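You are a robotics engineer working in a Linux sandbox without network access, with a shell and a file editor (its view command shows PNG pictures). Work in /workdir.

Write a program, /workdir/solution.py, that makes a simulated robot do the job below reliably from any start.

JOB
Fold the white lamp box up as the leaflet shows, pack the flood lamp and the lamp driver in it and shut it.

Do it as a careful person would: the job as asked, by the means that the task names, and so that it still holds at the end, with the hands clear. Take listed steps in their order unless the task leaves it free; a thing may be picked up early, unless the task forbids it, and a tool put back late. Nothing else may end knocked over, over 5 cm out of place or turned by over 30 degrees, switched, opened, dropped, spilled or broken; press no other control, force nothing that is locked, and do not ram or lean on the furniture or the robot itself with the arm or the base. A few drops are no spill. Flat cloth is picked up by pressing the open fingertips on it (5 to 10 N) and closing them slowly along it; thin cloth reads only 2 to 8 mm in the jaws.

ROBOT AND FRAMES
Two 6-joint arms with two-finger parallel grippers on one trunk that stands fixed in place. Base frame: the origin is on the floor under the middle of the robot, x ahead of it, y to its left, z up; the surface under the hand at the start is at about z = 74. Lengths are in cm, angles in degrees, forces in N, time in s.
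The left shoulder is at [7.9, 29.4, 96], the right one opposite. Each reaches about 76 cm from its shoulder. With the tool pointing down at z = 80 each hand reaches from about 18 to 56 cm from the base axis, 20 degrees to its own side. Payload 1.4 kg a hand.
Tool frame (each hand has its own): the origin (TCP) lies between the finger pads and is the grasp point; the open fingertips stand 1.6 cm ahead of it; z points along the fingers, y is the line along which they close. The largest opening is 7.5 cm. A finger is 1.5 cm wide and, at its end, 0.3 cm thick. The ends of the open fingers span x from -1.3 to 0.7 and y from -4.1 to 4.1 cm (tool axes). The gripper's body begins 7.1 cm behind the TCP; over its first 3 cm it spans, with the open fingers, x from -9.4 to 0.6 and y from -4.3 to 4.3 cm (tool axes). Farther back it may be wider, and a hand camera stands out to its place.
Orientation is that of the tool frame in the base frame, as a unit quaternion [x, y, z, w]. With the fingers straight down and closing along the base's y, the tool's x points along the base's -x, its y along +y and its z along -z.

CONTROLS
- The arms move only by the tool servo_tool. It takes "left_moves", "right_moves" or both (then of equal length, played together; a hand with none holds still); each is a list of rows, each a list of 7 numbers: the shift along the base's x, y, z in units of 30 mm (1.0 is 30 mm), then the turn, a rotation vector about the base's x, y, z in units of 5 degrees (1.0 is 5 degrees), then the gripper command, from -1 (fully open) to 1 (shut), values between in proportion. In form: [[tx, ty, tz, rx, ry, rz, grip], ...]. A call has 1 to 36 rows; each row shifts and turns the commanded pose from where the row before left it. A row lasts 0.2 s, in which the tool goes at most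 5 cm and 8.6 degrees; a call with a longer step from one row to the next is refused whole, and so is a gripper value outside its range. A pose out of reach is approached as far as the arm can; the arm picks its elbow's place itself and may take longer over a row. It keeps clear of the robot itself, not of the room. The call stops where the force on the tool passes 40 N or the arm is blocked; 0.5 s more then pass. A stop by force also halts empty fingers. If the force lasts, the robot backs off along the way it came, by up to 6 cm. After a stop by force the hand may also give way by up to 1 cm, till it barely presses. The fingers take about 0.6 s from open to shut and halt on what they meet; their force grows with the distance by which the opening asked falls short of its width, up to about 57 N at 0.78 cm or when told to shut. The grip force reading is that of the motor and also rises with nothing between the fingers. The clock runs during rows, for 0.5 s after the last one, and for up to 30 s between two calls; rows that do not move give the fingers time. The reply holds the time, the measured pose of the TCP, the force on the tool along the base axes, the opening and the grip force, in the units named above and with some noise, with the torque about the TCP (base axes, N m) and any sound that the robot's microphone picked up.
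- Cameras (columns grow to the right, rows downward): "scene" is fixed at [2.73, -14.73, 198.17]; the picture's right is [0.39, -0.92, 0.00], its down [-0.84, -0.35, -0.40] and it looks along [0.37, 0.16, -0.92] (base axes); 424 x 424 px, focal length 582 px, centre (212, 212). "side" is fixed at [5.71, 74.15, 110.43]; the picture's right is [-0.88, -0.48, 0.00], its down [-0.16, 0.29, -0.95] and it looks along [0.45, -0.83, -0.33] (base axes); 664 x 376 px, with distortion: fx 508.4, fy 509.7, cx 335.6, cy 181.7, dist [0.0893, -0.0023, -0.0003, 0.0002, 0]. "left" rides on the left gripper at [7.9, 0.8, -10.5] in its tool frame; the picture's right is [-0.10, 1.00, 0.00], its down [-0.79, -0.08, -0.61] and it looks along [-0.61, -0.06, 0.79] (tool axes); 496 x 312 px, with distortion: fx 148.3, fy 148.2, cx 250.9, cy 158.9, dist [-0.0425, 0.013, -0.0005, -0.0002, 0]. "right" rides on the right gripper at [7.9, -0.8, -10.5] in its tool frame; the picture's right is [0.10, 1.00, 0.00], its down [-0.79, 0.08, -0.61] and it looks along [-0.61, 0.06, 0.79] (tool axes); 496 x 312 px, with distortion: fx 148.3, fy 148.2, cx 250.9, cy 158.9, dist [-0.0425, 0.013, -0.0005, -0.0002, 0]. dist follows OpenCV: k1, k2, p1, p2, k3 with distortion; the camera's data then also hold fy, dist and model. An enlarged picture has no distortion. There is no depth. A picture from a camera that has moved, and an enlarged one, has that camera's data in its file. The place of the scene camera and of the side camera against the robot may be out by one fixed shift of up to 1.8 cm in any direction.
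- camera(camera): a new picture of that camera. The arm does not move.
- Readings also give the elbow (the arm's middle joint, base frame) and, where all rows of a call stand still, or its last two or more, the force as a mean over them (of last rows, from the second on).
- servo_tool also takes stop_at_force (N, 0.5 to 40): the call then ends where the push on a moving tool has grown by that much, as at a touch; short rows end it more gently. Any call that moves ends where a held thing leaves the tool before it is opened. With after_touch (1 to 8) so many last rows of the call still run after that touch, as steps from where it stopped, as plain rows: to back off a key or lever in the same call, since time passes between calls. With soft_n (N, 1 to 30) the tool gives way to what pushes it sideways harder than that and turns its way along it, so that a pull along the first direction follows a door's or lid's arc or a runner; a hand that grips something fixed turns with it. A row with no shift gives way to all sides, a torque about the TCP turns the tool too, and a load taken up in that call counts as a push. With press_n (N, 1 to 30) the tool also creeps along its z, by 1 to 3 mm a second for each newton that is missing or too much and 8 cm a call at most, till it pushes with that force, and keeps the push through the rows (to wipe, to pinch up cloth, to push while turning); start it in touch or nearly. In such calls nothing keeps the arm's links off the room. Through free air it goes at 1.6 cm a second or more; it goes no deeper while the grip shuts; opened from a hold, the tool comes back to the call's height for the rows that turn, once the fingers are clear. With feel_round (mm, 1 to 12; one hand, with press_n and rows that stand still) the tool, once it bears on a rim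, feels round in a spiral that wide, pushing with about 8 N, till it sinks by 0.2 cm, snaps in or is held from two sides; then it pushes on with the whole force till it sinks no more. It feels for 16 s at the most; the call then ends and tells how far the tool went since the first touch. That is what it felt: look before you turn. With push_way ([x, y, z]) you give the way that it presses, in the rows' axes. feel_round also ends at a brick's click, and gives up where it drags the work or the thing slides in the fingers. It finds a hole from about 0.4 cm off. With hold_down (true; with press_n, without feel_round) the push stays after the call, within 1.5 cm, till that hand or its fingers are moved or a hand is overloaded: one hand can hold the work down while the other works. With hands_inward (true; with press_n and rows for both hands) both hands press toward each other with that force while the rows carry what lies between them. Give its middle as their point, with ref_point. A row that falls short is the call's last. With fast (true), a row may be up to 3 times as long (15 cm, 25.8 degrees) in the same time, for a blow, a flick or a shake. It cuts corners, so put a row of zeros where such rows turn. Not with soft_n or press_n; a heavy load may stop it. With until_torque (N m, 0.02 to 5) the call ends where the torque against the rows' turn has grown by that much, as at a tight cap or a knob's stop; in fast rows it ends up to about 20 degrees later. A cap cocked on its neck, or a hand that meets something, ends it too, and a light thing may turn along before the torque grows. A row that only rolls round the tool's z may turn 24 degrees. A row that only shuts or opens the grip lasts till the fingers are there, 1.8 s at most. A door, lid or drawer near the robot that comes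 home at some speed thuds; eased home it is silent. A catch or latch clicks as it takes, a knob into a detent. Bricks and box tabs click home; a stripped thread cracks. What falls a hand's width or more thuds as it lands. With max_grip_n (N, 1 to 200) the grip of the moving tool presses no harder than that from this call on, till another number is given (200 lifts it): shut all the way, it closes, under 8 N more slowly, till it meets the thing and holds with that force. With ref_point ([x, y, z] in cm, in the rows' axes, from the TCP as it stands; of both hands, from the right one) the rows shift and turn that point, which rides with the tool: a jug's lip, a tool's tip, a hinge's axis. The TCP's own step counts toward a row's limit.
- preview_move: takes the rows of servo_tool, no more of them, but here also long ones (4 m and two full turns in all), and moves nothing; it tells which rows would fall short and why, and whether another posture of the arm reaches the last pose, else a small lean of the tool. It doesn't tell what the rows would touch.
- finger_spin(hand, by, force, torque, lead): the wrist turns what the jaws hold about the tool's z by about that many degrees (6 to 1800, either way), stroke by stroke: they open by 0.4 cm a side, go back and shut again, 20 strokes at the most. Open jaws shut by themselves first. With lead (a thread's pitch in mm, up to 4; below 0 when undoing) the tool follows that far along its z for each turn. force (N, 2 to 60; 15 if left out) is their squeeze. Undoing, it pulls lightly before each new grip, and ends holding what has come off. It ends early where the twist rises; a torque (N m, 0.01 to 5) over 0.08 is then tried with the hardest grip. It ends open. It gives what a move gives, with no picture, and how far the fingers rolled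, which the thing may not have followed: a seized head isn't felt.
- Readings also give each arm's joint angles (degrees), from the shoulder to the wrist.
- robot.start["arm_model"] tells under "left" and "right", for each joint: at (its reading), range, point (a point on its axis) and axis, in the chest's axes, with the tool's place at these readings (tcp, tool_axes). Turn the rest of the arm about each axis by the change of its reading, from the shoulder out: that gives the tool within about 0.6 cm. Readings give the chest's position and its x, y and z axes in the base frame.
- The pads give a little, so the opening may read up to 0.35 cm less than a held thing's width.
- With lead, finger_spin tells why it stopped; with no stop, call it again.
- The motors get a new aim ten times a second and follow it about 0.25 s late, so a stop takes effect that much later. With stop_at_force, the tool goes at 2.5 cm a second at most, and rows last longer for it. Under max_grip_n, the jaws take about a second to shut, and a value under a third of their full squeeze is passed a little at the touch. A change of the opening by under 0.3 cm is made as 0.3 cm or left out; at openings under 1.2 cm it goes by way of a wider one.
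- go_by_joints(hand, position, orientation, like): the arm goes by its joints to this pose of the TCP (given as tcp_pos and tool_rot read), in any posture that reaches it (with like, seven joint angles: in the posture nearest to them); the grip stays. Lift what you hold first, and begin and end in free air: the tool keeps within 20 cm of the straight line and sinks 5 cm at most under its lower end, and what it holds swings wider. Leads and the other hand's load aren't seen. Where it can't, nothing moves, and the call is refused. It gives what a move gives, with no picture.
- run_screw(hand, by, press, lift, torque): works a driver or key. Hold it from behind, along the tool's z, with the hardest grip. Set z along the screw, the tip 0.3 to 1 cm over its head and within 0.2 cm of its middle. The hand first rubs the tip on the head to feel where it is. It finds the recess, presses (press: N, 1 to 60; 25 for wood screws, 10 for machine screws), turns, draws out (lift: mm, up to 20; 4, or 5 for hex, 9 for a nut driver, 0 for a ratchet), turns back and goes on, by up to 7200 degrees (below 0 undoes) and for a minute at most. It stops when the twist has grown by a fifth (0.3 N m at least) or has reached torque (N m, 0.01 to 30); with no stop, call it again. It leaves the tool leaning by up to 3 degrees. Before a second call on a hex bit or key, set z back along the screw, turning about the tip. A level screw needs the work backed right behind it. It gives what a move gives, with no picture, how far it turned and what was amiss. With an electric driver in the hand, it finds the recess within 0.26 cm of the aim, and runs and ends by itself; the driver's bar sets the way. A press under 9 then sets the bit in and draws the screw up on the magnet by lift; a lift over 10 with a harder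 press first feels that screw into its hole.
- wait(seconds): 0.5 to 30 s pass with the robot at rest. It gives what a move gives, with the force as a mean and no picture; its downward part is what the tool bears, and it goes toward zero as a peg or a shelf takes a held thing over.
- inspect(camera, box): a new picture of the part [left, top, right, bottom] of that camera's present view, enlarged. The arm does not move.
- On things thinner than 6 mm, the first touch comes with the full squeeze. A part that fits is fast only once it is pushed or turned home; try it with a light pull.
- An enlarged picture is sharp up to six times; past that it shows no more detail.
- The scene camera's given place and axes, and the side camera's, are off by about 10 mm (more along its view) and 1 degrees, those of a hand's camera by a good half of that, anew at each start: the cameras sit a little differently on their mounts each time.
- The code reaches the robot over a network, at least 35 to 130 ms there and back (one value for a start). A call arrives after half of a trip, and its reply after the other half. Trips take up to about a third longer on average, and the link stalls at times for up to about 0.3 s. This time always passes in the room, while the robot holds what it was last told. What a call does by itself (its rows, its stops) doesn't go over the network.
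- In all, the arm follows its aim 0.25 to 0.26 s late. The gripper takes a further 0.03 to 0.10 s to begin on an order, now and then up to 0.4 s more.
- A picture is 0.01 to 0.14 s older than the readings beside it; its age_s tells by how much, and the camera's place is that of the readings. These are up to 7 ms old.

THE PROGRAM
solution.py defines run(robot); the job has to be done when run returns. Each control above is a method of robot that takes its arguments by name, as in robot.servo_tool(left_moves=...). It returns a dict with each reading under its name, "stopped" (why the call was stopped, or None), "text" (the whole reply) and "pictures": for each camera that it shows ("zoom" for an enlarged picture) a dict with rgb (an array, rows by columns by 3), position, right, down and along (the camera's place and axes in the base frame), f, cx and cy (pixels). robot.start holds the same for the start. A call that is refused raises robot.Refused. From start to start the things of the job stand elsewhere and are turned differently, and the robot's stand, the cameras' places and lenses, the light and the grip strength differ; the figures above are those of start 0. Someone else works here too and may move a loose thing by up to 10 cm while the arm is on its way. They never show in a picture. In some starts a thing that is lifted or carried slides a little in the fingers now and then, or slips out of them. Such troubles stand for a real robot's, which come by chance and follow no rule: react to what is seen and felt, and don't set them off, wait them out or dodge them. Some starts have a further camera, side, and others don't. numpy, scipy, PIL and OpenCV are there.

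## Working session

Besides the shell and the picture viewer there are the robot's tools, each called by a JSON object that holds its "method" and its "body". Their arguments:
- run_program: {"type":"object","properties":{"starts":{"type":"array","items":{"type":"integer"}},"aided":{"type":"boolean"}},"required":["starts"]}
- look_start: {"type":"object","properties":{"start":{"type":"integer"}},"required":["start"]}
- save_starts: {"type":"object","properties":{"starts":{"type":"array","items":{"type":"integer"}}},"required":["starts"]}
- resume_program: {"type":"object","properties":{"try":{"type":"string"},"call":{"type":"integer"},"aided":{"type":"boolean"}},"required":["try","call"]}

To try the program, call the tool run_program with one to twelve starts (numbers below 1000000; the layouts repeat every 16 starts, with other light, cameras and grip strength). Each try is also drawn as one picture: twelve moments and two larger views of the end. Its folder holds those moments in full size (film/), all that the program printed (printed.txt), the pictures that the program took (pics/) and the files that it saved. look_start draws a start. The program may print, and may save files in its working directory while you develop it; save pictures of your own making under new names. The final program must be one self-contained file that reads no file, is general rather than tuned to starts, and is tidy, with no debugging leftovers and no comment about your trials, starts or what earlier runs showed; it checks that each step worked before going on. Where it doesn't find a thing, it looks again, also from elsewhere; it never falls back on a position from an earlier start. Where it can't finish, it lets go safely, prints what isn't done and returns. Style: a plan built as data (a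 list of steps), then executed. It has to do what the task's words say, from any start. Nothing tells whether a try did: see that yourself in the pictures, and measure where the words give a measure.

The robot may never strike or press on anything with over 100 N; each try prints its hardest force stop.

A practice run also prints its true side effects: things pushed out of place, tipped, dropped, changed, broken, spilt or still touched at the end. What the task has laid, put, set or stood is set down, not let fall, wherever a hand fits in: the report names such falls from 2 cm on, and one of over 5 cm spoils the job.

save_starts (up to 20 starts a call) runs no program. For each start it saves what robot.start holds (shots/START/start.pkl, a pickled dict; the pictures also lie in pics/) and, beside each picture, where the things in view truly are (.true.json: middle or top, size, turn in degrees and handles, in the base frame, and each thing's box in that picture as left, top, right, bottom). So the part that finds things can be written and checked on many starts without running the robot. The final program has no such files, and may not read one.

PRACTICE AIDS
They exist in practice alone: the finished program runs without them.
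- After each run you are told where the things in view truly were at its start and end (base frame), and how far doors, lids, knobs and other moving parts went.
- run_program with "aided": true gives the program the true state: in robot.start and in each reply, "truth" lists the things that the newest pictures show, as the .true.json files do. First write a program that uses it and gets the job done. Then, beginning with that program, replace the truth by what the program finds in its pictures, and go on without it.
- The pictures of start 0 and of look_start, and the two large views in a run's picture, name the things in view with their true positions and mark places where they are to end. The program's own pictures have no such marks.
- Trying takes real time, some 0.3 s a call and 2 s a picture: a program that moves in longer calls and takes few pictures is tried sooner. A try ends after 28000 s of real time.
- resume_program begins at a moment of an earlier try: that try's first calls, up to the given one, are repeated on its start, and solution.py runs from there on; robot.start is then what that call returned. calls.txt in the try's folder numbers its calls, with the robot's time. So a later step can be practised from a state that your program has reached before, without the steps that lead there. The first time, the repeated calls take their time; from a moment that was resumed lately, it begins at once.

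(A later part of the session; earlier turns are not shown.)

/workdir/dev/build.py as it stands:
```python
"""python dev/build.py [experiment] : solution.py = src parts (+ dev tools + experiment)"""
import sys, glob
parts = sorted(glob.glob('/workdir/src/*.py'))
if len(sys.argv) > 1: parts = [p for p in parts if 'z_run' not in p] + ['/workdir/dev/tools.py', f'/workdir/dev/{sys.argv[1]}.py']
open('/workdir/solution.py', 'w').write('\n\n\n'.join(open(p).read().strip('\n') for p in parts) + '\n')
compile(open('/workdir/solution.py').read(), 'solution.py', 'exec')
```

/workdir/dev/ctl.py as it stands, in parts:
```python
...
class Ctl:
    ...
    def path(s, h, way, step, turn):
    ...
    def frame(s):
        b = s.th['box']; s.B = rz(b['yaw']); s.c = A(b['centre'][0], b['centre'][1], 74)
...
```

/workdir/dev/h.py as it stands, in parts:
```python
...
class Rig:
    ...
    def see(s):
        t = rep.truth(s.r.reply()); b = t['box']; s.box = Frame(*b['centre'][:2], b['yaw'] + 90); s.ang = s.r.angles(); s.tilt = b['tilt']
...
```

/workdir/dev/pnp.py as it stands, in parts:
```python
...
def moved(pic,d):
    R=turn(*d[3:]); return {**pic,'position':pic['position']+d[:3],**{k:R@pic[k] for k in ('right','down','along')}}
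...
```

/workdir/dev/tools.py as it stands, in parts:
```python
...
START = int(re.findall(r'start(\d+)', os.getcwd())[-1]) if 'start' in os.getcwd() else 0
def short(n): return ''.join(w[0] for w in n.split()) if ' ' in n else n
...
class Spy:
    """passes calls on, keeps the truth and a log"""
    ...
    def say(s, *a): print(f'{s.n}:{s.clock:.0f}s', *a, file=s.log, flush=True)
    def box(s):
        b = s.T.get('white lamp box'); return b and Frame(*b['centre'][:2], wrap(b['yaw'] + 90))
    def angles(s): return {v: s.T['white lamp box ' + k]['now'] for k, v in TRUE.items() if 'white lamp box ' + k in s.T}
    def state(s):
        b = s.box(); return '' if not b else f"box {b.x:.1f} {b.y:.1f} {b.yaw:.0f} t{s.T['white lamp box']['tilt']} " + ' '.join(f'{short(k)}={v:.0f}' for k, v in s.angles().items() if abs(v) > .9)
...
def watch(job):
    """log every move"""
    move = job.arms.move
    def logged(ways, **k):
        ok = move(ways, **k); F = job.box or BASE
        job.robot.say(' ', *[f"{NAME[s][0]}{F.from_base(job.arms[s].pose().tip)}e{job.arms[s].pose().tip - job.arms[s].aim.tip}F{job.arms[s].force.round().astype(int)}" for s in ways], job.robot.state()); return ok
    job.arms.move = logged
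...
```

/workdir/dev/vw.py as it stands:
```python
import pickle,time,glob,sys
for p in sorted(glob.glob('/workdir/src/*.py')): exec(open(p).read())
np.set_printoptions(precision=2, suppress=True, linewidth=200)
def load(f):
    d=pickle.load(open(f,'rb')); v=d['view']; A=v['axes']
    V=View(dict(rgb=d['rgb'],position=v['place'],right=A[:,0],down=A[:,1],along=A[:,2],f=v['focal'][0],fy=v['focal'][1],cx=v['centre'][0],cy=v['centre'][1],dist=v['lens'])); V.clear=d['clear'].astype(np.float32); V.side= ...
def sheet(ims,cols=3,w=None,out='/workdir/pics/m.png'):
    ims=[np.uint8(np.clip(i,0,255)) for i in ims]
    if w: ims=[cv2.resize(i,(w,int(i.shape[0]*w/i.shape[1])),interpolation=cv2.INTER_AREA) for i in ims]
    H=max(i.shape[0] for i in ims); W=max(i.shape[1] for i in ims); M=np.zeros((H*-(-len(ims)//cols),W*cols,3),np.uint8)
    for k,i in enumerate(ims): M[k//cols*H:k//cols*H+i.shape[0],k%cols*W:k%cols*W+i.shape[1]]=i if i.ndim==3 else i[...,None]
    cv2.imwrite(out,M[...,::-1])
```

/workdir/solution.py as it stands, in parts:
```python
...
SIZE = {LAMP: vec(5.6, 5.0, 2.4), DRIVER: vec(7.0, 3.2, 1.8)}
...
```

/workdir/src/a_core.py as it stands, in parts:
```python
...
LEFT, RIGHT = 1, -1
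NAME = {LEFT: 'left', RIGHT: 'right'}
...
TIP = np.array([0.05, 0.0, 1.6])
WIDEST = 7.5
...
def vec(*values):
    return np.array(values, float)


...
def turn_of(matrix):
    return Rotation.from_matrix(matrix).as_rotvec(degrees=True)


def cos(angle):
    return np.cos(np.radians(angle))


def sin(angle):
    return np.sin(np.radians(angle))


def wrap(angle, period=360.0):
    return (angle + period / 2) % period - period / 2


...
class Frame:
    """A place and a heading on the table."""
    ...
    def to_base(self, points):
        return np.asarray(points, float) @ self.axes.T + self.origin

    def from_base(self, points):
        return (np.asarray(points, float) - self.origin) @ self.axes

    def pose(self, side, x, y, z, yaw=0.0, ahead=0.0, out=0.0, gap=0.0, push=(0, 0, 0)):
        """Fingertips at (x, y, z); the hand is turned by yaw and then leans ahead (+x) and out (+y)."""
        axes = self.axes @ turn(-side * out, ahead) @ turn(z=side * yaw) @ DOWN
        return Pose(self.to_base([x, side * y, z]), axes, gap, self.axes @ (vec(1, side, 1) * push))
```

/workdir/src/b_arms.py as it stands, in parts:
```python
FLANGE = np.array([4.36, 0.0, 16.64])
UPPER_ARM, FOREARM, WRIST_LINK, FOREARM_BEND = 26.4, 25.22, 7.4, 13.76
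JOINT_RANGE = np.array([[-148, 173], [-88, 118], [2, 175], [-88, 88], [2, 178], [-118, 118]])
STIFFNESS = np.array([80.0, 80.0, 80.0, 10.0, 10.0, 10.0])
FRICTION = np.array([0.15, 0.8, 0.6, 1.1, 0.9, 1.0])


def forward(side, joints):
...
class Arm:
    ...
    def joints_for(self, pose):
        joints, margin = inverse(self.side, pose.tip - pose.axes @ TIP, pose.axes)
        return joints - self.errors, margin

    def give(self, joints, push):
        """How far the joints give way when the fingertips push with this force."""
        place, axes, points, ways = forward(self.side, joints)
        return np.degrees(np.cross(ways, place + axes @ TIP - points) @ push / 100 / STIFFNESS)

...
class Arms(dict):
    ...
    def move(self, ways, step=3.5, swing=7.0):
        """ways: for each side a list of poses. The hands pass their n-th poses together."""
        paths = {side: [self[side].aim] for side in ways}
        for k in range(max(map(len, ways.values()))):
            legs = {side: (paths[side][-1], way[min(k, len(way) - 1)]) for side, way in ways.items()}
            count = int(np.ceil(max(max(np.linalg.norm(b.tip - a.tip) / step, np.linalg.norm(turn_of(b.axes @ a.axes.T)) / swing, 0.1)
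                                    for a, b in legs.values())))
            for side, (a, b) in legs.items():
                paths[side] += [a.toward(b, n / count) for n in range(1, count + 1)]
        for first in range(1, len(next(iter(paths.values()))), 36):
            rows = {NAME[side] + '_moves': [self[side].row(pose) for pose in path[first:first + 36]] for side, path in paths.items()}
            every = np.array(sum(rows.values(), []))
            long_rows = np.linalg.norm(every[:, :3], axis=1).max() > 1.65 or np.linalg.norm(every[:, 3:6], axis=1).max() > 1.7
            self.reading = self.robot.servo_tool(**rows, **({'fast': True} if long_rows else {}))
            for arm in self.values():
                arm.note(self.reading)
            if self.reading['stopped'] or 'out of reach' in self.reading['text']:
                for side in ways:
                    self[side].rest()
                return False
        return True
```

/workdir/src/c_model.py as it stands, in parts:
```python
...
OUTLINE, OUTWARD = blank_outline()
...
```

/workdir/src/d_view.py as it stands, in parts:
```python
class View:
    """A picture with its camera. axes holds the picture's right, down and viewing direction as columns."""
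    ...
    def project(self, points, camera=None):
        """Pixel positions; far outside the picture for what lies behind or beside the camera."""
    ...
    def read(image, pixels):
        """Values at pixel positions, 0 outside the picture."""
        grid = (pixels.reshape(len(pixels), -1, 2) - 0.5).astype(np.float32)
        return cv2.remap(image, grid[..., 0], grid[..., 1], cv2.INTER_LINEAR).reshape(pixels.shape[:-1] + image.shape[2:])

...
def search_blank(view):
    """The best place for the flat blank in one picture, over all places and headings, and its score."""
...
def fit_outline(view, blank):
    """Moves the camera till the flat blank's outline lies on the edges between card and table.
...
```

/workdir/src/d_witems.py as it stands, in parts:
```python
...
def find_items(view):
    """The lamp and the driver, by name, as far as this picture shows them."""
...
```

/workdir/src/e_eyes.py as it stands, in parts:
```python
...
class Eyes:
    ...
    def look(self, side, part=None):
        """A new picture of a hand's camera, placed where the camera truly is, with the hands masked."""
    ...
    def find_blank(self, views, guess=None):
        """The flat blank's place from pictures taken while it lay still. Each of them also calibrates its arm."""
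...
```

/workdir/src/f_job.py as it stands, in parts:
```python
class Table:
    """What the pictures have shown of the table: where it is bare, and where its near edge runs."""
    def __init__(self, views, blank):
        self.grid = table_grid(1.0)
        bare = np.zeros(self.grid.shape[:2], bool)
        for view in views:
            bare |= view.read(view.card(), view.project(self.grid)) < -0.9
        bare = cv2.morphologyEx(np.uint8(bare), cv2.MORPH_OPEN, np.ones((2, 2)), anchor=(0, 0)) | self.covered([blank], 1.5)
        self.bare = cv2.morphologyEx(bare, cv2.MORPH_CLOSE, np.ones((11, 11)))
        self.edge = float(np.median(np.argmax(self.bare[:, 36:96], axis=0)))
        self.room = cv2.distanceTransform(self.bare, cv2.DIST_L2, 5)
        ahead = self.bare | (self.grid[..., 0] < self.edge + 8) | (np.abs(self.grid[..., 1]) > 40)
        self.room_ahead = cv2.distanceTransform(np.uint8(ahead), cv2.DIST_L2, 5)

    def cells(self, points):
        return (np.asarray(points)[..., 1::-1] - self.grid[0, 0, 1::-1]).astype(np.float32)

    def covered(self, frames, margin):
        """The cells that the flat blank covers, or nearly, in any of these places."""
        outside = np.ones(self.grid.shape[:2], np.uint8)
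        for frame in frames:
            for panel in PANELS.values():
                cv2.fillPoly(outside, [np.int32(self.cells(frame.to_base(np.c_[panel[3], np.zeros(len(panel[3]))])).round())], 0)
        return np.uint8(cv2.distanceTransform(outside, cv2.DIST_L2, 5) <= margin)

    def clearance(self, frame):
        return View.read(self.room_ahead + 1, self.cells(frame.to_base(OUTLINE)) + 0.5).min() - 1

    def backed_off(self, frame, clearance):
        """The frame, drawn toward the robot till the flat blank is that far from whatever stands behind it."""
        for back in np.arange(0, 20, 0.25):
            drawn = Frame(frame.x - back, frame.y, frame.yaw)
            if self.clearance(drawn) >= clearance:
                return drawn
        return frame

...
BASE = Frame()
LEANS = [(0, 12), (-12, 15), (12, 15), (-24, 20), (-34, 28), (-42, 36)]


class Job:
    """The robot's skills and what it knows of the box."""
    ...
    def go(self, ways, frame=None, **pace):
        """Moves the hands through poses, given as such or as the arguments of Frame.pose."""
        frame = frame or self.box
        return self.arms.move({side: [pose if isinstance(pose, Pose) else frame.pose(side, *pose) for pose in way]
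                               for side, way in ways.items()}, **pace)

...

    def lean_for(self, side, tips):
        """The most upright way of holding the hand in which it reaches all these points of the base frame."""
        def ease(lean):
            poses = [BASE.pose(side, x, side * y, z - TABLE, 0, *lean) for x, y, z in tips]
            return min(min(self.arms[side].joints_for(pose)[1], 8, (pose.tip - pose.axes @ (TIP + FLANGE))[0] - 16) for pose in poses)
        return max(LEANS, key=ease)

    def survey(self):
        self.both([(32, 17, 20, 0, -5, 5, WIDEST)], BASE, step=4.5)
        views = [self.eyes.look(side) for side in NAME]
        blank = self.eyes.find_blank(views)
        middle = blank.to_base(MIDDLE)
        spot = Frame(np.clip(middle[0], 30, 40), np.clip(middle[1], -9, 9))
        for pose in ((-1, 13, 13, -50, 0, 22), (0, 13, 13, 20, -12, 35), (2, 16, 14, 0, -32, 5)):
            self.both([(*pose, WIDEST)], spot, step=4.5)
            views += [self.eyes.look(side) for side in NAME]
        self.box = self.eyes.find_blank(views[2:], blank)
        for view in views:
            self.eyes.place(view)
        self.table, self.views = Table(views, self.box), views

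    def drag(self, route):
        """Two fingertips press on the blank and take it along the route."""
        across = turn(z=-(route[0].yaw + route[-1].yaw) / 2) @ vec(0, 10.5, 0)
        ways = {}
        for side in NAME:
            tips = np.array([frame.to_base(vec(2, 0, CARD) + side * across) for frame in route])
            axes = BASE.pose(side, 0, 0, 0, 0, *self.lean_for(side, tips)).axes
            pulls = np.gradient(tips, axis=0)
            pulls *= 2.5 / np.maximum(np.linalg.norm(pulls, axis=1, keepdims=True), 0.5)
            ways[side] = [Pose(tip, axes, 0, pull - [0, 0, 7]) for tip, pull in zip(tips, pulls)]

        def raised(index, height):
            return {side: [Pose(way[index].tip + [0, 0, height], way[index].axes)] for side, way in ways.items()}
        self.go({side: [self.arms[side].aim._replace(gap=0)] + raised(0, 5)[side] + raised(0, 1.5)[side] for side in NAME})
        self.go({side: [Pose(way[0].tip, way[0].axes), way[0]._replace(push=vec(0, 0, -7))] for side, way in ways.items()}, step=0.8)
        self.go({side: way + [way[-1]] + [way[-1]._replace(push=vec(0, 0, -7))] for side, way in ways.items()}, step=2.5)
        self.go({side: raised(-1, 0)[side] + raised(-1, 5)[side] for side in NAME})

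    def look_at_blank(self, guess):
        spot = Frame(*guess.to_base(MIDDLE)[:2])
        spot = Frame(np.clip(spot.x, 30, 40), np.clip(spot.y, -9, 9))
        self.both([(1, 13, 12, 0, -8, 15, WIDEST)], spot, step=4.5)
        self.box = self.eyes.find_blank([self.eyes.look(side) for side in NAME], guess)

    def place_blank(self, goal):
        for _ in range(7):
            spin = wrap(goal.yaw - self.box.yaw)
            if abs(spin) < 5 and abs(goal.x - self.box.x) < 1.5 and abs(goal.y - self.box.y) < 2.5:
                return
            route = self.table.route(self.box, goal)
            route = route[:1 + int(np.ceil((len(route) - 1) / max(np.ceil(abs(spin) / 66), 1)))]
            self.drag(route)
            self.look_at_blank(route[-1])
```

```bash
cd /workdir && python - <<'EOF'
s=open('src/a_core.py').read()
s=s.replace('''    def pose(self, side''','''    def moved(self, x, y, yaw=0.0):
        """The frame that lies at this place and heading within this one."""
        return Frame(*self.to_base([x, y, 0])[:2], self.yaw + yaw)

    def pose(self, side''')
open('src/a_core.py','w').write(s)
s=open('src/b_arms.py').read()
s=s.replace('''    def give(self''','''    def allows(self, pose):
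        """Whether the arm reaches this pose with its wrist and its camera clear of the robot's trunk."""
        wrist, camera = (pose.tip + pose.axes @ (point - TIP) for point in (-FLANGE, CAMERA_END))
        return wrist[0] > 23 and (camera[0] > 16.5 or camera[2] > 92) and self.joints_for(pose)[1] > 3

    def give(self''')
s=s.replace("UPPER_ARM, FOREARM,","CAMERA_END = np.array([10.5, 0.0, -11.5])\nUPPER_ARM, FOREARM,",1)
s=s.replace('''FRICTION = np.array([0.15, 0.8, 0.6, 1.1, 0.9, 1.0])
''','''FRICTION = np.array([0.15, 0.8, 0.6, 1.1, 0.9, 1.0])
SOFTNESS = np.array([0.2, 0.2, 0.13])
''')
s=s.replace('''            count = int(np.ceil(max(max(np.linalg.norm(b.tip - a.tip) / step, np.linalg.norm(turn_of(b.axes @ a.axes.T)) / swing, 0.1)
                                    for a, b in legs.values())))''','''            count = int(np.ceil(max(max(np.linalg.norm(b.tip - a.tip + (b.push - a.push) * SOFTNESS) / step,
                                        np.linalg.norm(turn_of(b.axes @ a.axes.T)) / swing, 0.1) for a, b in legs.values())))''')
open('src/b_arms.py','w').write(s)
s=open('src/f_job.py').read()
a=s.index("    def clearance("); b=s.index("    def backed_off")
s=s[:a]+'''    def read(self, image, points):
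        return View.read(image, self.cells(np.reshape(points, (-1, 3))) + 0.5).min()

    def clearance(self, frame):
        return self.read(self.room_ahead, frame.to_base(OUTLINE))

    def has_room(self, pose):
        """Whether the fingertips are over bare table, and the hand clear of what stands behind."""
        return self.read(self.room, pose.tip) > 2.5 and self.read(self.room_ahead, pose.tip + pose.axes @ vec(-9.8, 0, -5.9)) > 1

'''+s[b:]
s=s.replace('''LEANS = [(0, 12), (-12, 15), (12, 15), (-24, 20), (-34, 28), (-42, 36)]
''','''EDGE_PAIRS = [(x, 0, yaw, half) for x, half in ((7.6, 12.93), (-7.6, 12.93), (17.4, 12.98), (3, 21.15), (-3, 21.15)) for yaw in (0, 180)] \\
    + [(7.79, y, yaw, 19.06) for y in (3.4, -3.4) for yaw in (90, -90)]
EDGE_POSTURES = [(yaw, ahead, -4) for ahead in (0, -15, 15, -30) for yaw in (0, -30, 30)]
FINGER_HALF = 0.3
''')
a=s.index("    def lean_for("); b=s.index("    def survey")
s=s[:a]+s[b:]
a=s.index("    def drag("); b=s.index("    def look_at_blank")
s=s[:a]+'''    def plan_stroke(self, route):
        """Two opposite edges by which the hands can take the flat blank farthest along the route."""
        def reach(side, frames, half, posture):
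            poses = (frame.pose(side, 0, half + 1, 0, *posture) for frame in frames)
            return next((k for k, (frame, pose) in enumerate(zip(frames, poses))
                         if abs(wrap(frame.yaw)) > 68 or not (self.table.has_room(pose) and self.arms[side].allows(pose))), len(frames))
        plans = []
        for x, y, yaw, half in EDGE_PAIRS:
            frames = [frame.moved(x, y, yaw) for frame in route]
            postures = {side: max(EDGE_POSTURES, key=lambda posture: reach(side, frames, half, posture)) for side in NAME}
            plans.append((frames[:min(reach(side, frames, half, postures[side]) for side in NAME)], half + FINGER_HALF, postures))
        return max(plans, key=lambda plan: len(plan[0]))

    def stroke(self, frames, half, postures):
        """Two fingertips slide on the table with the blank between them."""
        def poses(frame, *way):
            return {side: [frame.pose(side, 0, half + away, z, *postures[side], 0, (0, -squeeze, -press))
                           for away, z, squeeze, press in way] for side in NAME}
        self.go(poses(frames[0], (1.2, 6, 0, 0), (1.2, 1, 0, 0)))
        self.go(poses(frames[0], (1.2, 0, 0, 0), (1.2, 0, 0, 5), (0, 0, 5, 5)), step=0.45)
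        ways = {}
        for side in NAME:
            way = [poses(frame, (0, 0, 4, 5))[side][0] for frame in frames]
            pulls = np.gradient([pose.tip for pose in way], axis=0)
            pulls *= 3 / np.maximum(np.linalg.norm(pulls, axis=1, keepdims=True), 0.3)
            ways[side] = [pose._replace(push=pose.push + pull) for pose, pull in zip(way, pulls)] + [way[-1]]
        self.go(ways, step=2.5)
        self.go(poses(frames[-1], (0, 0, -3, 5), (0.5, 0, -2, 0), (1.5, 1, 0, 0), (2, 6, 0, 0)))

'''+s[b:]
a=s.index("    def place_blank(")
s=s[:a]+'''    def blank_goal(self):
        """Crosswise before the robot, turned the shorter way."""
        side = LEFT if wrap(self.box.yaw) > 0 else RIGHT
        return self.table.backed_off(Frame(max(33, self.table.edge + 11), -7 * side, 90 * side), 2.5)

    def place_blank(self, goal):
        for _ in range(5):
            if abs(wrap(goal.yaw - self.box.yaw)) < 8 and abs(goal.x - self.box.x) < 2.5 and abs(goal.y - self.box.y) < 3.5:
                return
            route = self.table.route(self.box, goal)
            frames, half, postures = self.plan_stroke(route)
            self.stroke(frames, half, postures)
            self.look_at_blank(route[len(frames) - 1])
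'''
open('src/f_job.py','w').write(s)
EOF
cat > /tmp/p1.py <<'EOF'
exec(open('/workdir/dev/vw.py').read())
import json,os
class Stub:
    def camera(s,camera): return s.start
def fr(f): return f'({f.x:.0f},{f.y:.0f},{f.yaw:.0f})'
ims=[]
for st in range(16):
    r=Stub(); r.start=pickle.load(open(f'/workdir/shots/{st}/start.pkl','rb')); j=Job(r); E=j.eyes; T={}
    for c in r.start['pictures']:
        for t in json.load(open(f'/workdir/shots/{st}/pics/000_{c}.true.json'))['things']: T[t['name']]=t
    if not os.path.exists(f'/tmp/tab{st}.pkl'):
        V=[E.look(s) for s in NAME]; b=E.find_blank(V); t=T['white lamp box']; B=Frame(*t['centre'][:2],t['yaw']+90); W=[]
        for v in V+[View(r.start['pictures']['scene']),View(r.start['pictures']['side'])]:
            f=fit_outline(v,b if hasattr(v,'side') else B)
            if not f:
                sc,g=search_blank(v); f=sc>.2 and fit_outline(v,g)
            if f: v.place,v.axes=B.to_base(f[0]),B.axes@f[1]
            if f or hasattr(v,'side') or len(W)==2: W.append(v)
        pickle.dump((Table(W,B),B),open(f'/tmp/tab{st}.pkl','wb'))
    j.table,j.box=pickle.load(open(f'/tmp/tab{st}.pkl','rb')); ims.append(cv2.resize(j.table.bare[::-1,::-1]*200,None,fx=2,fy=2))
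    g=j.blank_goal(); print(st,'edge',j.table.edge,'clear',round(float(j.table.clearance(j.box)),1),fr(j.box),'->',fr(g),end=' ')
    for k in range(4):
        t=time.time(); route=j.table.route(j.box,g); F,h,P=j.plan_stroke(route)
        if len(F)<2: print('STUCK',end=''); break
        j.box=route[len(F)-1]; print('|',round(h),P[1][:2],P[-1][:2],fr(j.box),f'{time.time()-t:.0f}s',end=' ')
        if len(F)==len(route): break
    print()
sheet(ims,4)
EOF
python /tmp/p1.py
```

```text
0 edge 22.0 clear 1.8 (44,5,63) -> (33,-7,90) | 19 (0, 0) (0, 0) (33,-7,90) 0s 
1 edge 27.0 clear 1.8 (43,-12,47) -> (38,-7,90) | 19 (-30, -15) (0, 0) (38,-7,90) 0s 
2 edge 16.0 clear 1.8 (36,-2,39) -> (33,-7,90) | 19 (-30, 0) (0, 0) (33,-7,90) 0s 
3 edge 17.0 clear 1.8 (32,3,24) -> (33,-7,90) | 13 (0, 0) (-30, 0) (32,-4,66) 0s | 19 (0, 0) (30, 0) (33,-7,90) 0s 
4 edge 17.0 clear 1.7 (49,-5,178) -> (33,-7,90) | 13 (0, 0) (0, 0) (38,-7,114) 0s | 19 (30, 0) (0, 0) (33,-7,90) 0s 
5 edge 22.0 clear 7.6 (38,-18,43) -> (33,-7,90) | 19 (-30, -15) (0, 0) (33,-7,90) 0s 
6 edge 17.0 clear 2.1 (36,-9,12) -> (33,-7,90) | 13 (0, 0) (0, 0) (33,-8,66) 0s | 19 (0, 0) (30, 0) (33,-7,90) 0s 
7 edge 17.0 clear 3.0 (44,7,216) -> (33,7,-90) | 19 (0, -15) (0, 0) (33,7,270) 0s 
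8 edge 16.0 clear 10.0 (34,-17,147) -> (33,-7,90) | 13 (0, -30) (0, 0) (34,-12,114) 0s | 19 (30, 15) (0, 0) (33,-7,90) 0s 
9 edge 17.0 clear 9.3 (35,-16,69) -> (33,-7,90) | 19 (0, 0) (0, 0) (33,-7,90) 0s 
10 edge 15.0 clear 7.1 (25,-7,-21) -> (33,7,-90) | 13 (0, 0) (0, 15) (30,3,-65) 0s | 19 (0, 0) (0, 0) (33,7,-90) 0s 
11 edge 17.0 clear 2.2 (35,8,32) -> (33,-7,90) | 19 (-30, 0) (0, 15) (33,-7,90) 0s 
12 edge 12.0 clear 9.7 (27,-4,-45) -> (33,7,-90) | 19 (0, 15) (0, 0) (33,7,-90) 0s 
13 edge 22.0 clear 4.3 (43,-17,-76) -> (33,7,-90) | 19 (30, 0) (0, 0) (33,7,-90) 0s 
14 edge 22.0 clear 3.6 (37,-1,-34) -> (33,7,-90) | 19 (0, 0) (0, -30) (33,7,-90) 0s 
15 edge 17.0 clear 2.6 (37,-2,-26) -> (33,7,-90) | 19 (0, 0) (-30, -30) (33,7,-90) 0s 
```

View /workdir/pics/m.png

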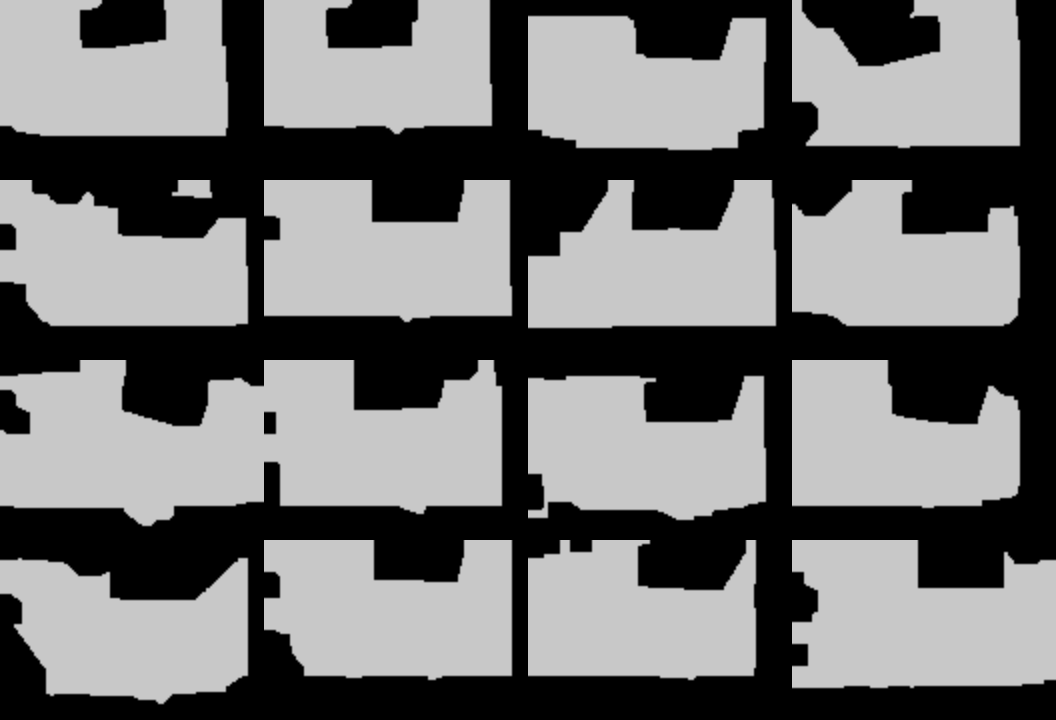

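```bash
cd /workdir && cat > /tmp/s2.py <<'EOF'
exec(open('/workdir/dev/h.py').read())
def flick(g,W,side,x,edge,radius,angles,push=8,keep=8,lean=-4,step=2,snap=0,last=None,unload=(3.5,2,.5,-1)):
    k='L' if side>0 else 'R'
    def P(y,z,py=0,pz=0,out=lean): return W.pose(side,x,y,z,0,0,out,0,(0,-py,-pz))
    e=edge+.3
    g.go(**{k:[P(e+1,6),P(e+1,1)]}); g.go(**{k:[P(e+1,0),P(e+1,0,0,5),P(e,0,push,5)]},step=.45)
    z=W.from_base(g.a[side].pose().tip)[2]
    g.go(**{k:[P(e,z,push,N) for N in unload]+[P(e+radius*(cos(a)-1),z+radius*sin(a),keep) for a in angles]},step=step,tag='flick',snap=snap)
    p=W.from_base(g.a[side].aim.tip)*[1,side,1]
    g.go(**{k:[P(p[1]+3,p[2]+1)]},tag='off',snap=snap)
def hold(g,W,side,x,y,F=15,out=22):
    k='L' if side>0 else 'R'; P=lambda z,f=0:W.pose(side,x,y,z,0,0,out,0,(0,0,-f))
    g.go(**{k:[P(6),P(1)]}); g.go(**{k:[P(.15),P(.15,F)]},step=.45)
def front(g,angles=(10,20,30,40),**k):
    W=Frame(g.box.x,g.box.y,g.box.yaw-90); hold(g,W,1,2.5,2); flick(g,W,-1,2.5,11.27,6.2,angles,**k)
def back(g,angles=(5,10,15,20),radius=15,**k):
    W=Frame(g.box.x,g.box.y,g.box.yaw-90); hold(g,W,-1,0,0); flick(g,W,1,0,26.85,radius,angles,**k)
def trial(a):
    fn,kw,P=a; g=Rig(x=33,y=-7,yaw=0,mut=1.0,verbose=0,**{'flood lamp':(50,45,0),'lamp driver':(50,-45,0)},**P); globals()[fn](g,**kw); g.see()
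    return '/'.join(f'{g.ang[k]:.0f}' for k in dict(back=('back wall','lid','tuck flap'),front=('front wall',))[fn])
VAR=[dict(),dict(imp=3),dict(imp=1),dict(m=1.0,imp=3),dict(fric=1.4,err=1,seed=1),dict(fric=.7,err=1,seed=2),dict(err=1,seed=3,imp=5)]
if __name__=='__main__':
    from multiprocessing import Pool
    with Pool(2) as p:
        for fn,kw in eval(sys.argv[1]):
            print(fn,kw,*p.map(trial,[(fn,kw,P) for P in VAR]),flush=True)
EOF
time python /tmp/s2.py "[('front',dict(lean=l,push=p,keep=p)) for l in (-7,-2,3) for p in (5,9)]+[('back',dict(lean=l,push=p,keep=p)) for l in (-7,0) for p in (2,5,9)]"
```

```text
front {'lean': -7, 'push': 5, 'keep': 5} 28 6 0 0 24 30 22
front {'lean': -7, 'push': 9, 'keep': 9} 37 0 0 0 29 41 0
front {'lean': -2, 'push': 5, 'keep': 5} 28 13 0 3 24 30 26
front {'lean': -2, 'push': 9, 'keep': 9} 39 5 0 0 31 43 28
front {'lean': 3, 'push': 5, 'keep': 5} 27 10 0 2 24 30 23
front {'lean': 3, 'push': 9, 'keep': 9} 39 10 0 0 31 44 23
back {'lean': -7, 'push': 2, 'keep': 2} 0/-0/-0 0/-0/0 0/-0/0 0/-0/0 0/-0/0 0/-0/0 0/-0/-0
back {'lean': -7, 'push': 5, 'keep': 5} 0/-0/-0 0/-0/-0 0/-0/-0 0/-0/-0 0/-0/0 0/-0/-0 0/-0/-0
back {'lean': -7, 'push': 9, 'keep': 9} 0/-0/41 0/-0/-0 0/-0/0 0/-0/-0 0/-0/49 0/-0/21 0/-0/-0
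back {'lean': 0, 'push': 2, 'keep': 2} 0/-0/-0 0/-0/-0 0/-0/0 0/-0/-0 0/-0/0 0/-0/-0 0/-0/-0
back {'lean': 0, 'push': 5, 'keep': 5} 0/-0/0 0/-0/0 0/-0/0 0/-0/-0 0/-0/0 0/-0/0 0/-0/-0
back {'lean': 0, 'push': 9, 'keep': 9} 0/-0/47 0/-0/0 0/-0/-0 0/-0/0 0/-0/52 0/-0/46 0/-0/5
real	0m56.393s
user	1m44.024s
sys	0m0.198s
```

```bash
cd /workdir && python - <<'EOF'
s=open('src/f_job.py').read()
s=s.replace('''        bare = cv2.morphologyEx(np.uint8(bare), cv2.MORPH_OPEN, np.ones((2, 2)), anchor=(0, 0)) | self.covered([blank], 1.5)
        self.bare = cv2.morphologyEx(bare, cv2.MORPH_CLOSE, np.ones((11, 11)))
        self.edge = float(np.median(np.argmax(self.bare[:, 36:96], axis=0)))
''','''        bare = cv2.medianBlur(np.uint8(bare), 3)
        self.edge = float(np.percentile(np.argmax(bare[:, 26:106], axis=0), 30))
        self.bare = cv2.morphologyEx(bare | self.covered([blank], 1.0), cv2.MORPH_CLOSE, np.ones((11, 11)))
        self.bare[self.grid[..., 0] < self.edge] = 0
''')
s=s.replace('''        self.table, self.views = Table(views, self.box), views
''','''        self.table, self.views = Table(views, self.box), views
        for view in views:
            for name, item in find_items(view).items():
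                if name not in self.items or item.misfit < self.items[name].misfit:
                    self.items[name] = item
''')
s+='''
    def stand_by(self, side):
        """A pose up and out of the way."""
        return BASE.pose(side, 32, 24, 16, gap=self.arms[side].aim.gap)

    def grasps(self, side, item, lean=-25):
        """The frames from which this hand can take the item across a width that fits, the handiest first."""
        frames = [(item.frame.moved(0, 0, yaw), item.size[1 - yaw // 90 % 2]) for yaw in (0, 90, 180, 270)]
        return sorted([(frame, width) for frame, width in frames if width < 6 and all(
            self.arms[side].allows(frame.pose(side, 0, 0, z, 0, lean)) for z in (0, 9))], key=lambda grasp: abs(wrap(grasp[0].yaw + 25 * side)))

    def look_closely(self, side, name):
        view = self.eyes.look(side)
        middle = view.project(self.items[name].frame.to_base([0, 0, 1]))
        left, top = np.clip(middle - [80, 50], 0, [336, 212]).astype(int).tolist()
        item = find_items(self.eyes.look(side, [left, top, left + 160, top + 100])).get(name) or find_items(view).get(name)
        if item:
            self.items[name] = item
        return item

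    def pick(self, side, name):
        frame, width = self.grasps(side, self.items[name])[0]
        self.go({side: [(0, 0, 9, 0, -25, 0, WIDEST)], -side: [self.stand_by(-side)]}, frame, step=4.5)
        self.look_closely(side, name)
        frame, width = self.grasps(side, self.items[name])[0]
        self.go({side: [(0, 0, 4, 0, -25, 0, WIDEST)]}, frame)
        self.go({side: [(0, 0, 0.8, 0, -25, 0, WIDEST)] + [(0, 0, 0.8, 0, -25, 0, gap) for gap in (width + 1, width, width - 1, width - 1)]}, frame, step=1.0)
        self.go({side: [(0, 0, 2.5, 0, -25, 0, width - 1)]}, frame, step=1.0)
        return width

    def park(self, goal):
        """Sets the lamp and the driver aside where the blank would sweep over them."""
        grid = self.table.grid
        busy = self.table.covered(self.table.route(self.box, goal), 6.5) | (np.hypot(grid[..., 0] - goal.x, grid[..., 1]) < 30)
        for name, item in list(self.items.items()):
            if not self.table.read(np.float32(busy), item.frame.origin):
                continue
            side = LEFT if item.frame.y > 0 else RIGHT
            spots = grid[(busy == 0) & (self.table.room > 6) & (grid[..., 0] > 31) & (grid[..., 0] < 52)]
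            spot = Frame(*min(spots, key=lambda point: np.linalg.norm(point[:2] - [40, 33 * side]))[:2])
            width = self.pick(side, name)
            self.go({side: [(0, 0, 2.5, 0, -25, 0, width - 1)]}, spot)
            self.go({side: [(0, 0, 0.7, 0, -25, 0, gap) for gap in (width - 1, width - 1, width + 1, WIDEST, WIDEST)]}, spot, step=0.5)
            self.go({side: [(0, 0, 9, 0, -25, 0, WIDEST)]}, spot)
            self.items[name] = item._replace(frame=spot)
'''
s=s.replace('''        self.go(poses(frames[0], (1.2, 6, 0, 0), (1.2, 1, 0, 0)))''','''        self.go(poses(frames[0], (1.2, 7, 0, 0), (1.2, 1, 0, 0)))''')
open('src/f_job.py','w').write(s)
EOF
cat >> dev/tools.py <<'EOF'
def prepare(robot):
    robot = Spy(robot); job = Job(robot); watch(job); job.survey(); say = robot.say
    say('blank', fr(job.box), 'true', fr(robot.box()), 'edge', job.table.edge, len(job.eyes.sightings), {short(n): (fr(i.frame), robot.T.get(n, {}).get('centre')) for n, i in job.items.items()})
    goal = job.blank_goal(); say('goal', fr(goal)); job.park(goal); say('parked', [robot.T.get(n, {}).get('centre') for n in SIZE])
    job.place_blank(goal); say('blank', fr(job.box), 'true', fr(robot.box()), len(job.eyes.sightings)); return robot, job
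EOF
cat > dev/e12.py <<'EOF'
def hold(job, W, side, x, y, F=15, out=22):
    P = lambda z, f=0: W.pose(side, x, y, z, 0, 0, out, 0, (0, 0, -f))
    job.go({side: [P(7), P(1)], -side: [W.pose(-side, x, 17, 7)]}); job.go({side: [P(.15), P(.15, F)]}, step=.45)
def flick(job, W, side, x, edge, radius, angles, push=8, keep=8, lean=-4, step=2, unload=(3.5, 2, .5, -1)):
    def P(y, z, py=0, pz=0, out=lean): return W.pose(side, x, y, z, 0, 0, out, 0, (0, -py, -pz))
    e = edge + .3
    job.go({side: [P(e + 1, 5), P(e + 1, 1)]}); job.go({side: [P(e + 1, 0), P(e + 1, 0, 0, 5), P(e, 0, push, 5)]}, step=.45)
    z = W.from_base(job.arms[side].pose().tip)[2]
    job.go({side: [P(e, z, push, N) for N in unload] + [P(e + radius * (cos(a) - 1), z + radius * sin(a), keep) for a in angles]}, step=step)
    job.robot.camera(camera=NAME[side])
    p = W.from_base(job.arms[side].aim.tip) * [1, side, 1]
    job.go({side: [P(p[1], p[2]), P(p[1] + 4, p[2] + 1)]})
def run(robot):
    robot, job = prepare(robot); say = robot.say
    s = LEFT if wrap(job.box.yaw) > 0 else RIGHT; W = job.box.moved(0, 0, -90 * s)
    hold(job, W, s, 2.5, 2)
    V = [dict(lean=-2, push=8, keep=8), dict(lean=-7, push=5, keep=5), dict(lean=2, push=8, keep=8, unload=(2, -1), step=3)]
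    for k in range(3):
        v = V[(k + START) % 3]; flick(job, W, -s, 2.5, 11.27, 6.2, (10, 20, 30, 40), **v); say('FRONT', v, robot.state())
        if robot.angles()['front'] > 5: break
    job.go({s: [(2.5, 2, 8, 0, 0, 22)]}, W); hold(job, W, -s, 0, -2)
    V = [dict(lean=-2, push=9, keep=9), dict(lean=-7, push=3, keep=2), dict(lean=2, push=11, keep=11, unload=(2, -1), step=3)]
    for k in range(3):
        v = V[(k + START) % 3]; flick(job, W, s, 0, 26.85, 5.6 if v['push'] > 5 else 21, (10, 20, 30, 40) if v['push'] > 5 else (10, 25), **v); say('BACK', v, robot.state())
        if max(robot.angles()[k] for k in ('back', 'lid', 'tuck')) > 5: break
EOF
python dev/build.py e12
```

```text
(no output)
```

{"method": "run_program", "body": {"starts": [6,13,14], "aided": true}}

```text
start 6: the program ran to its end; ended at 72 s after 48 calls; force stops 2, the hardest at 40 N; side effects: sales box is still touched; picture: runs/017_start6/film.png
truly, at the start (base frame, cm): white lamp box middle [36.3, -8.8, 74.1], turned -78.0 degrees; flood lamp middle [45.5, 28.2, 75.2], turned -37.0 degrees; white lamp box inside top [36.7, -8.8, 74.2], turned -78.0 degrees; lamp driver middle [42.7, -39.7, 74.9], turned -148.0 degrees; red plug middle [37.2, 54.6, 74.6], turned -90.0 degrees; red lead middle [27.9, 56.9, 74.3]; red plug middle [37.2, 59.3, 74.6], turned -90.0 degrees; white lamp box right inner wall middle [40.0, -26.8, 74.1], turned to -0.0 degrees (shut 90.0, open 0.0); white lamp box right front ear middle [30.6, -20.8, 74.1], turned to -0.0 degrees (shut 90.0, open 0.0); white lamp box right wall top middle [39.3, -23.6, 74.1], turned to -0.0 degrees (shut 90.0, open 0.0); white lamp box right outer wall middle [38.7, -20.3, 74.1], turned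 to -0.0 degrees (shut 90.0, open 0.0); white lamp box left inner wall middle [32.6, 9.1, 74.1], turned to -0.0 degrees (shut 90.0, open 0.0); white lamp box left wall top middle [33.3, 5.9, 74.1], turned to -0.0 degrees (shut 90.0, open 0.0); white lamp box front wall middle [28.3, -10.5, 74.1], turned to 0.0 degrees (shut 90.0, open 0.0); white lamp box right back ear middle [46.3, -17.6, 74.1], turned to 0.0 degrees (shut 90.0, open 0.0)
truly, at the end (base frame, cm): white lamp box middle [33.5, -7.6, 74.1], turned -3.0 degrees; flood lamp middle [45.5, 28.2, 75.2], turned -37.0 degrees; white lamp box inside top [33.5, -7.2, 74.2], turned -3.0 degrees; lamp driver middle [42.7, -39.7, 74.9], turned -148.0 degrees; white lamp box back wall middle [34.0, 0.6, 74.1], turned to 0.0 degrees (shut 90.0, open 0.0); white lamp box tuck flap middle [35.0, 16.3, 74.9], turned to 17.0 degrees (shut 90.0, open 0.0); white lamp box front wall middle [33.0, -15.6, 74.9], turned to 15.1 degrees (shut 90.0, open 0.0); white lamp box right outer wall middle [45.2, -8.3, 74.1], turned to 0.0 degrees (shut 90.0, open 0.0); white lamp box left outer wall middle [21.8, -6.9, 74.1], turned to 0.3 degrees (shut 90.0, open 0.0); white lamp box right back ear middle [44.6, -0.2, 74.1], turned to 0.1 degrees (shut 90.0, open 0.0); white lamp box left back ear middle [23.4, 1.1, 74.1], turned to 0.7 degrees (shut 90.0, open 0.0); white lamp box right front ear middle [43.6, -16.1, 74.9], turned to 0.1 degrees (shut 90.0, open 0.0); white lamp box left front ear middle [22.5, -14.9, 74.9], turned to 0.2 degrees (shut 90.0, open 0.0); white lamp box lid middle [34.5, 8.7, 74.1], turned to 0.0 degrees (shut 90.0, open 0.0); white lamp box right wall top middle [48.5, -8.5, 74.1], turned to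 0.0 degrees (shut 90.0, open 0.0); white lamp box left wall top middle [18.5, -6.7, 74.1], turned to -0.0 degrees (shut 90.0, open 0.0)
truly, parts that move: white lamp box right inner wall turns from 90 (shut) to 0 (open) degrees: -0 at the start, -0 to -0 on the way, 0 at the end; white lamp box right front ear turns from 90 (shut) to 0 (open) degrees: -0 at the start, -0 to 0.1 on the way, 0.1 at the end; white lamp box right wall top turns from 90 (shut) to 0 (open) degrees: -0 at the start, -0 to -0 on the way, 0 at the end; white lamp box right outer wall turns from 90 (shut) to 0 (open) degrees: -0 at the start, -0 to -0 on the way, 0 at the end; white lamp box left inner wall turns from 90 (shut) to 0 (open) degrees: -0 at the start, -0 to -0 on the way, -0 at the end; white lamp box left wall top turns from 90 (shut) to 0 (open) degrees: -0 at the start, -0 to -0 on the way, -0 at the end; white lamp box front wall turns from 90 (shut) to 0 (open) degrees: 0 at the start, 0 to 40.9 on the way, 15.1 at the end; white lamp box right back ear turns from 90 (shut) to 0 (open) degrees: 0 at the start, 0 to 0.1 on the way, 0.1 at the end

start 13: the program ran to its end; ended at 67 s after 48 calls; force stops 0; side effects: sales box is still touched; picture: runs/017_start13/film.png
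truly, at the start (base frame, cm): white lamp box middle [43.1, -17.1, 74.1], turned -166.0 degrees; flood lamp middle [36.1, 21.7, 75.2], turned 57.0 degrees; white lamp box inside top [43.2, -17.5, 74.2], turned -166.0 degrees; lamp driver middle [56.2, -45.1, 74.9], turned -107.0 degrees; white lamp box right wall top middle [28.6, -20.7, 74.1], turned to -0.0 degrees (shut 90.0, open 0.0); white lamp box right back ear middle [34.8, -27.4, 74.1], turned to 0.0 degrees (shut 90.0, open 0.0); white lamp box right outer wall middle [31.8, -19.9, 74.1], turned to -0.0 degrees (shut 90.0, open 0.0); white lamp box right inner wall middle [25.4, -21.5, 74.1], turned to -0.0 degrees (shut 90.0, open 0.0); white lamp box right front ear middle [30.9, -11.8, 74.1], turned to -0.0 degrees (shut 90.0, open 0.0); white lamp box right lid wing middle [37.3, -35.4, 74.1], turned to 0.0 degrees (shut 90.0, open 0.0); white lamp box back wall middle [45.1, -25.1, 74.1], turned to -0.0 degrees (shut 90.0, open 0.0); white lamp box front wall middle [41.2, -9.2, 74.1], turned to 0.0 degrees (shut 90.0, open 0.0); white lamp box lid middle [47.1, -32.9, 74.1], turned to -0.0 degrees (shut 90.0, open 0.0); white lamp box left front ear middle [51.5, -6.8, 74.1], turned to -0.0 degrees (shut 90.0, open 0.0); white lamp box tuck flap middle [48.9, -40.4, 74.1], turned to -0.0 degrees (shut 90.0, open 0.0); white lamp box left back ear middle [55.3, -22.3, 74.1], turned to 0.0 degrees (shut 90.0, open 0.0)
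truly, at the end (base frame, cm): white lamp box middle [34.2, 6.1, 74.1], turned -179.0 degrees; flood lamp middle [40.6, 32.4, 75.2], turned 89.0 degrees; white lamp box inside top [34.2, 5.7, 74.2], turned -179.0 degrees; lamp driver middle [56.3, -45.2, 74.9], turned -108.0 degrees; white lamp box back wall middle [34.2, -2.1, 74.1], turned to 0.0 degrees (shut 90.0, open 0.0); white lamp box tuck flap middle [34.4, -17.7, 75.3], turned to 25.3 degrees (shut 90.0, open 0.0); white lamp box front wall middle [34.1, 14.2, 74.8], turned to 13.3 degrees (shut 90.0, open 0.0); white lamp box right outer wall middle [22.5, 6.0, 74.1], turned to 0.0 degrees (shut 90.0, open 0.0); white lamp box left outer wall middle [45.9, 6.2, 74.1], turned to 0.1 degrees (shut 90.0, open 0.0); white lamp box right back ear middle [23.7, -2.0, 74.1], turned to 0.3 degrees (shut 90.0, open 0.0); white lamp box left back ear middle [44.8, -1.8, 74.1], turned to 0.1 degrees (shut 90.0, open 0.0); white lamp box right front ear middle [23.5, 13.9, 74.8], turned to 0.3 degrees (shut 90.0, open 0.0); white lamp box left front ear middle [44.6, 14.1, 74.8], turned to 0.4 degrees (shut 90.0, open 0.0); white lamp box lid middle [34.3, -10.2, 74.1], turned to -0.0 degrees (shut 90.0, open 0.0); white lamp box right wall top middle [19.1, 5.9, 74.1], turned to -0.3 degrees (shut 90.0, open 0.0); white lamp box left wall top middle [49.2, 6.2, 74.1], turned to 0.0 degrees (shut 90.0, open 0.0)
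truly, parts that move: white lamp box right wall top turns from 90 (shut) to 0 (open) degrees: -0 at the start, -0.3 to -0 on the way, -0.3 at the end; white lamp box right back ear turns from 90 (shut) to 0 (open) degrees: 0 at the start, 0 to 0.3 on the way, 0.3 at the end; white lamp box right outer wall turns from 90 (shut) to 0 (open) degrees: -0 at the start, -0.1 to -0 on the way, 0 at the end; white lamp box right inner wall turns from 90 (shut) to 0 (open) degrees: -0 at the start, -0 to -0 on the way, -0 at the end; white lamp box right front ear turns from 90 (shut) to 0 (open) degrees: -0 at the start, -0 to 0.3 on the way, 0.3 at the end; white lamp box right lid wing turns from 90 (shut) to 0 (open) degrees: 0 at the start, 0 to 0.3 on the way, 0.2 at the end; white lamp box back wall turns from 90 (shut) to 0 (open) degrees: -0 at the start, -0 to 10.8 on the way, 0 at the end; white lamp box front wall turns from 90 (shut) to 0 (open) degrees: 0 at the start, 0 to 38.2 on the way, 13.3 at the end

start 14: the program ran to its end; ended at 80 s after 57 calls; force stops 0; side effects: sales box is still touched; picture: runs/017_start14/film.png
truly, at the start (base frame, cm): white lamp box middle [36.7, -0.6, 74.1], turned -124.0 degrees; flood lamp middle [47.8, 21.9, 75.2], turned 70.0 degrees; white lamp box inside top [37.0, -0.8, 74.2], turned -124.0 degrees; lamp driver middle [35.5, -28.2, 74.9], turned 165.0 degrees; white lamp box right back ear middle [37.5, -13.9, 74.1], turned to 0.0 degrees (shut 90.0, open 0.0); white lamp box right inner wall middle [26.5, -15.8, 74.1], turned to -0.0 degrees (shut 90.0, open 0.0); white lamp box right wall top middle [28.3, -13.1, 74.1], turned to -0.0 degrees (shut 90.0, open 0.0); white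 lamp box right outer wall middle [30.2, -10.3, 74.1], turned to -0.0 degrees (shut 90.0, open 0.0); white lamp box right lid wing middle [44.7, -18.1, 74.1], turned to 0.0 degrees (shut 90.0, open 0.0); white lamp box back wall middle [43.5, -5.2, 74.1], turned to -0.0 degrees (shut 90.0, open 0.0); white lamp box right front ear middle [24.1, -4.9, 74.1], turned to -0.0 degrees (shut 90.0, open 0.0); white lamp box lid middle [50.2, -9.7, 74.1], turned to -0.0 degrees (shut 90.0, open 0.0); white lamp box tuck flap middle [56.7, -14.0, 74.1], turned to -0.0 degrees (shut 90.0, open 0.0); white lamp box front wall middle [29.9, 3.9, 74.1], turned to 0.0 degrees (shut 90.0, open 0.0); red lead middle [32.9, 66.9, 74.3]; red plug middle [42.2, 64.6, 74.6], turned -90.0 degrees
truly, at the end (base frame, cm): white lamp box middle [33.3, 6.4, 74.1], turned -179.0 degrees; flood lamp middle [40.2, 32.3, 75.2], turned 89.0 degrees; white lamp box inside top [33.3, 6.0, 74.2], turned -179.0 degrees; lamp driver middle [39.1, -33.6, 74.9], turned 180.0 degrees; white lamp box back wall middle [33.4, -1.8, 74.1], turned to 0.0 degrees (shut 90.0, open 0.0); white lamp box tuck flap middle [33.6, -17.6, 74.6], turned to 10.1 degrees (shut 90.0, open 0.0); white lamp box front wall middle [33.1, 14.4, 75.2], turned to 20.4 degrees (shut 90.0, open 0.0); white lamp box left outer wall middle [45.0, 6.6, 74.1], turned to 0.0 degrees (shut 90.0, open 0.0); white lamp box right outer wall middle [21.6, 6.3, 74.1], turned to 0.1 degrees (shut 90.0, open 0.0); white lamp box left back ear middle [43.9, -1.5, 74.1], turned to 0.1 degrees (shut 90.0, open 0.0); white lamp box right back ear middle [22.8, -1.7, 74.1], turned to 0.2 degrees (shut 90.0, open 0.0); white lamp box left front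 ear middle [43.7, 14.4, 75.1], turned to 0.5 degrees (shut 90.0, open 0.0); white lamp box right front ear middle [22.6, 14.1, 75.1], turned to 0.3 degrees (shut 90.0, open 0.0); white lamp box lid middle [33.5, -9.9, 74.1], turned to -0.0 degrees (shut 90.0, open 0.0); white lamp box left wall top middle [48.3, 6.6, 74.1], turned to -0.0 degrees (shut 90.0, open 0.0); white lamp box right wall top middle [18.2, 6.2, 74.1], turned to -0.1 degrees (shut 90.0, open 0.0)
truly, parts that move: white lamp box right back ear turns from 90 (shut) to 0 (open) degrees: 0 at the start, 0 to 0.2 on the way, 0.2 at the end; white lamp box right inner wall turns from 90 (shut) to 0 (open) degrees: -0 at the start, -0 to -0 on the way, -0 at the end; white lamp box right wall top turns from 90 (shut) to 0 (open) degrees: -0 at the start, -0.1 to -0 on the way, -0.1 at the end; white lamp box right outer wall turns from 90 (shut) to 0 (open) degrees: -0 at the start, -0 to 0.1 on the way, 0.1 at the end; white lamp box right lid wing turns from 90 (shut) to 0 (open) degrees: 0 at the start, 0 to 0.2 on the way, 0.2 at the end; white lamp box back wall turns from 90 (shut) to 0 (open) degrees: -0 at the start, -0 to -0 on the way, 0 at the end; white lamp box right front ear turns from 90 (shut) to 0 (open) degrees: -0 at the start, -0 to 0.4 on the way, 0.3 at the end; white lamp box lid turns from 90 (shut) to 0 (open) degrees: -0 at the start, -0 to -0 on the way, -0 at the end
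```

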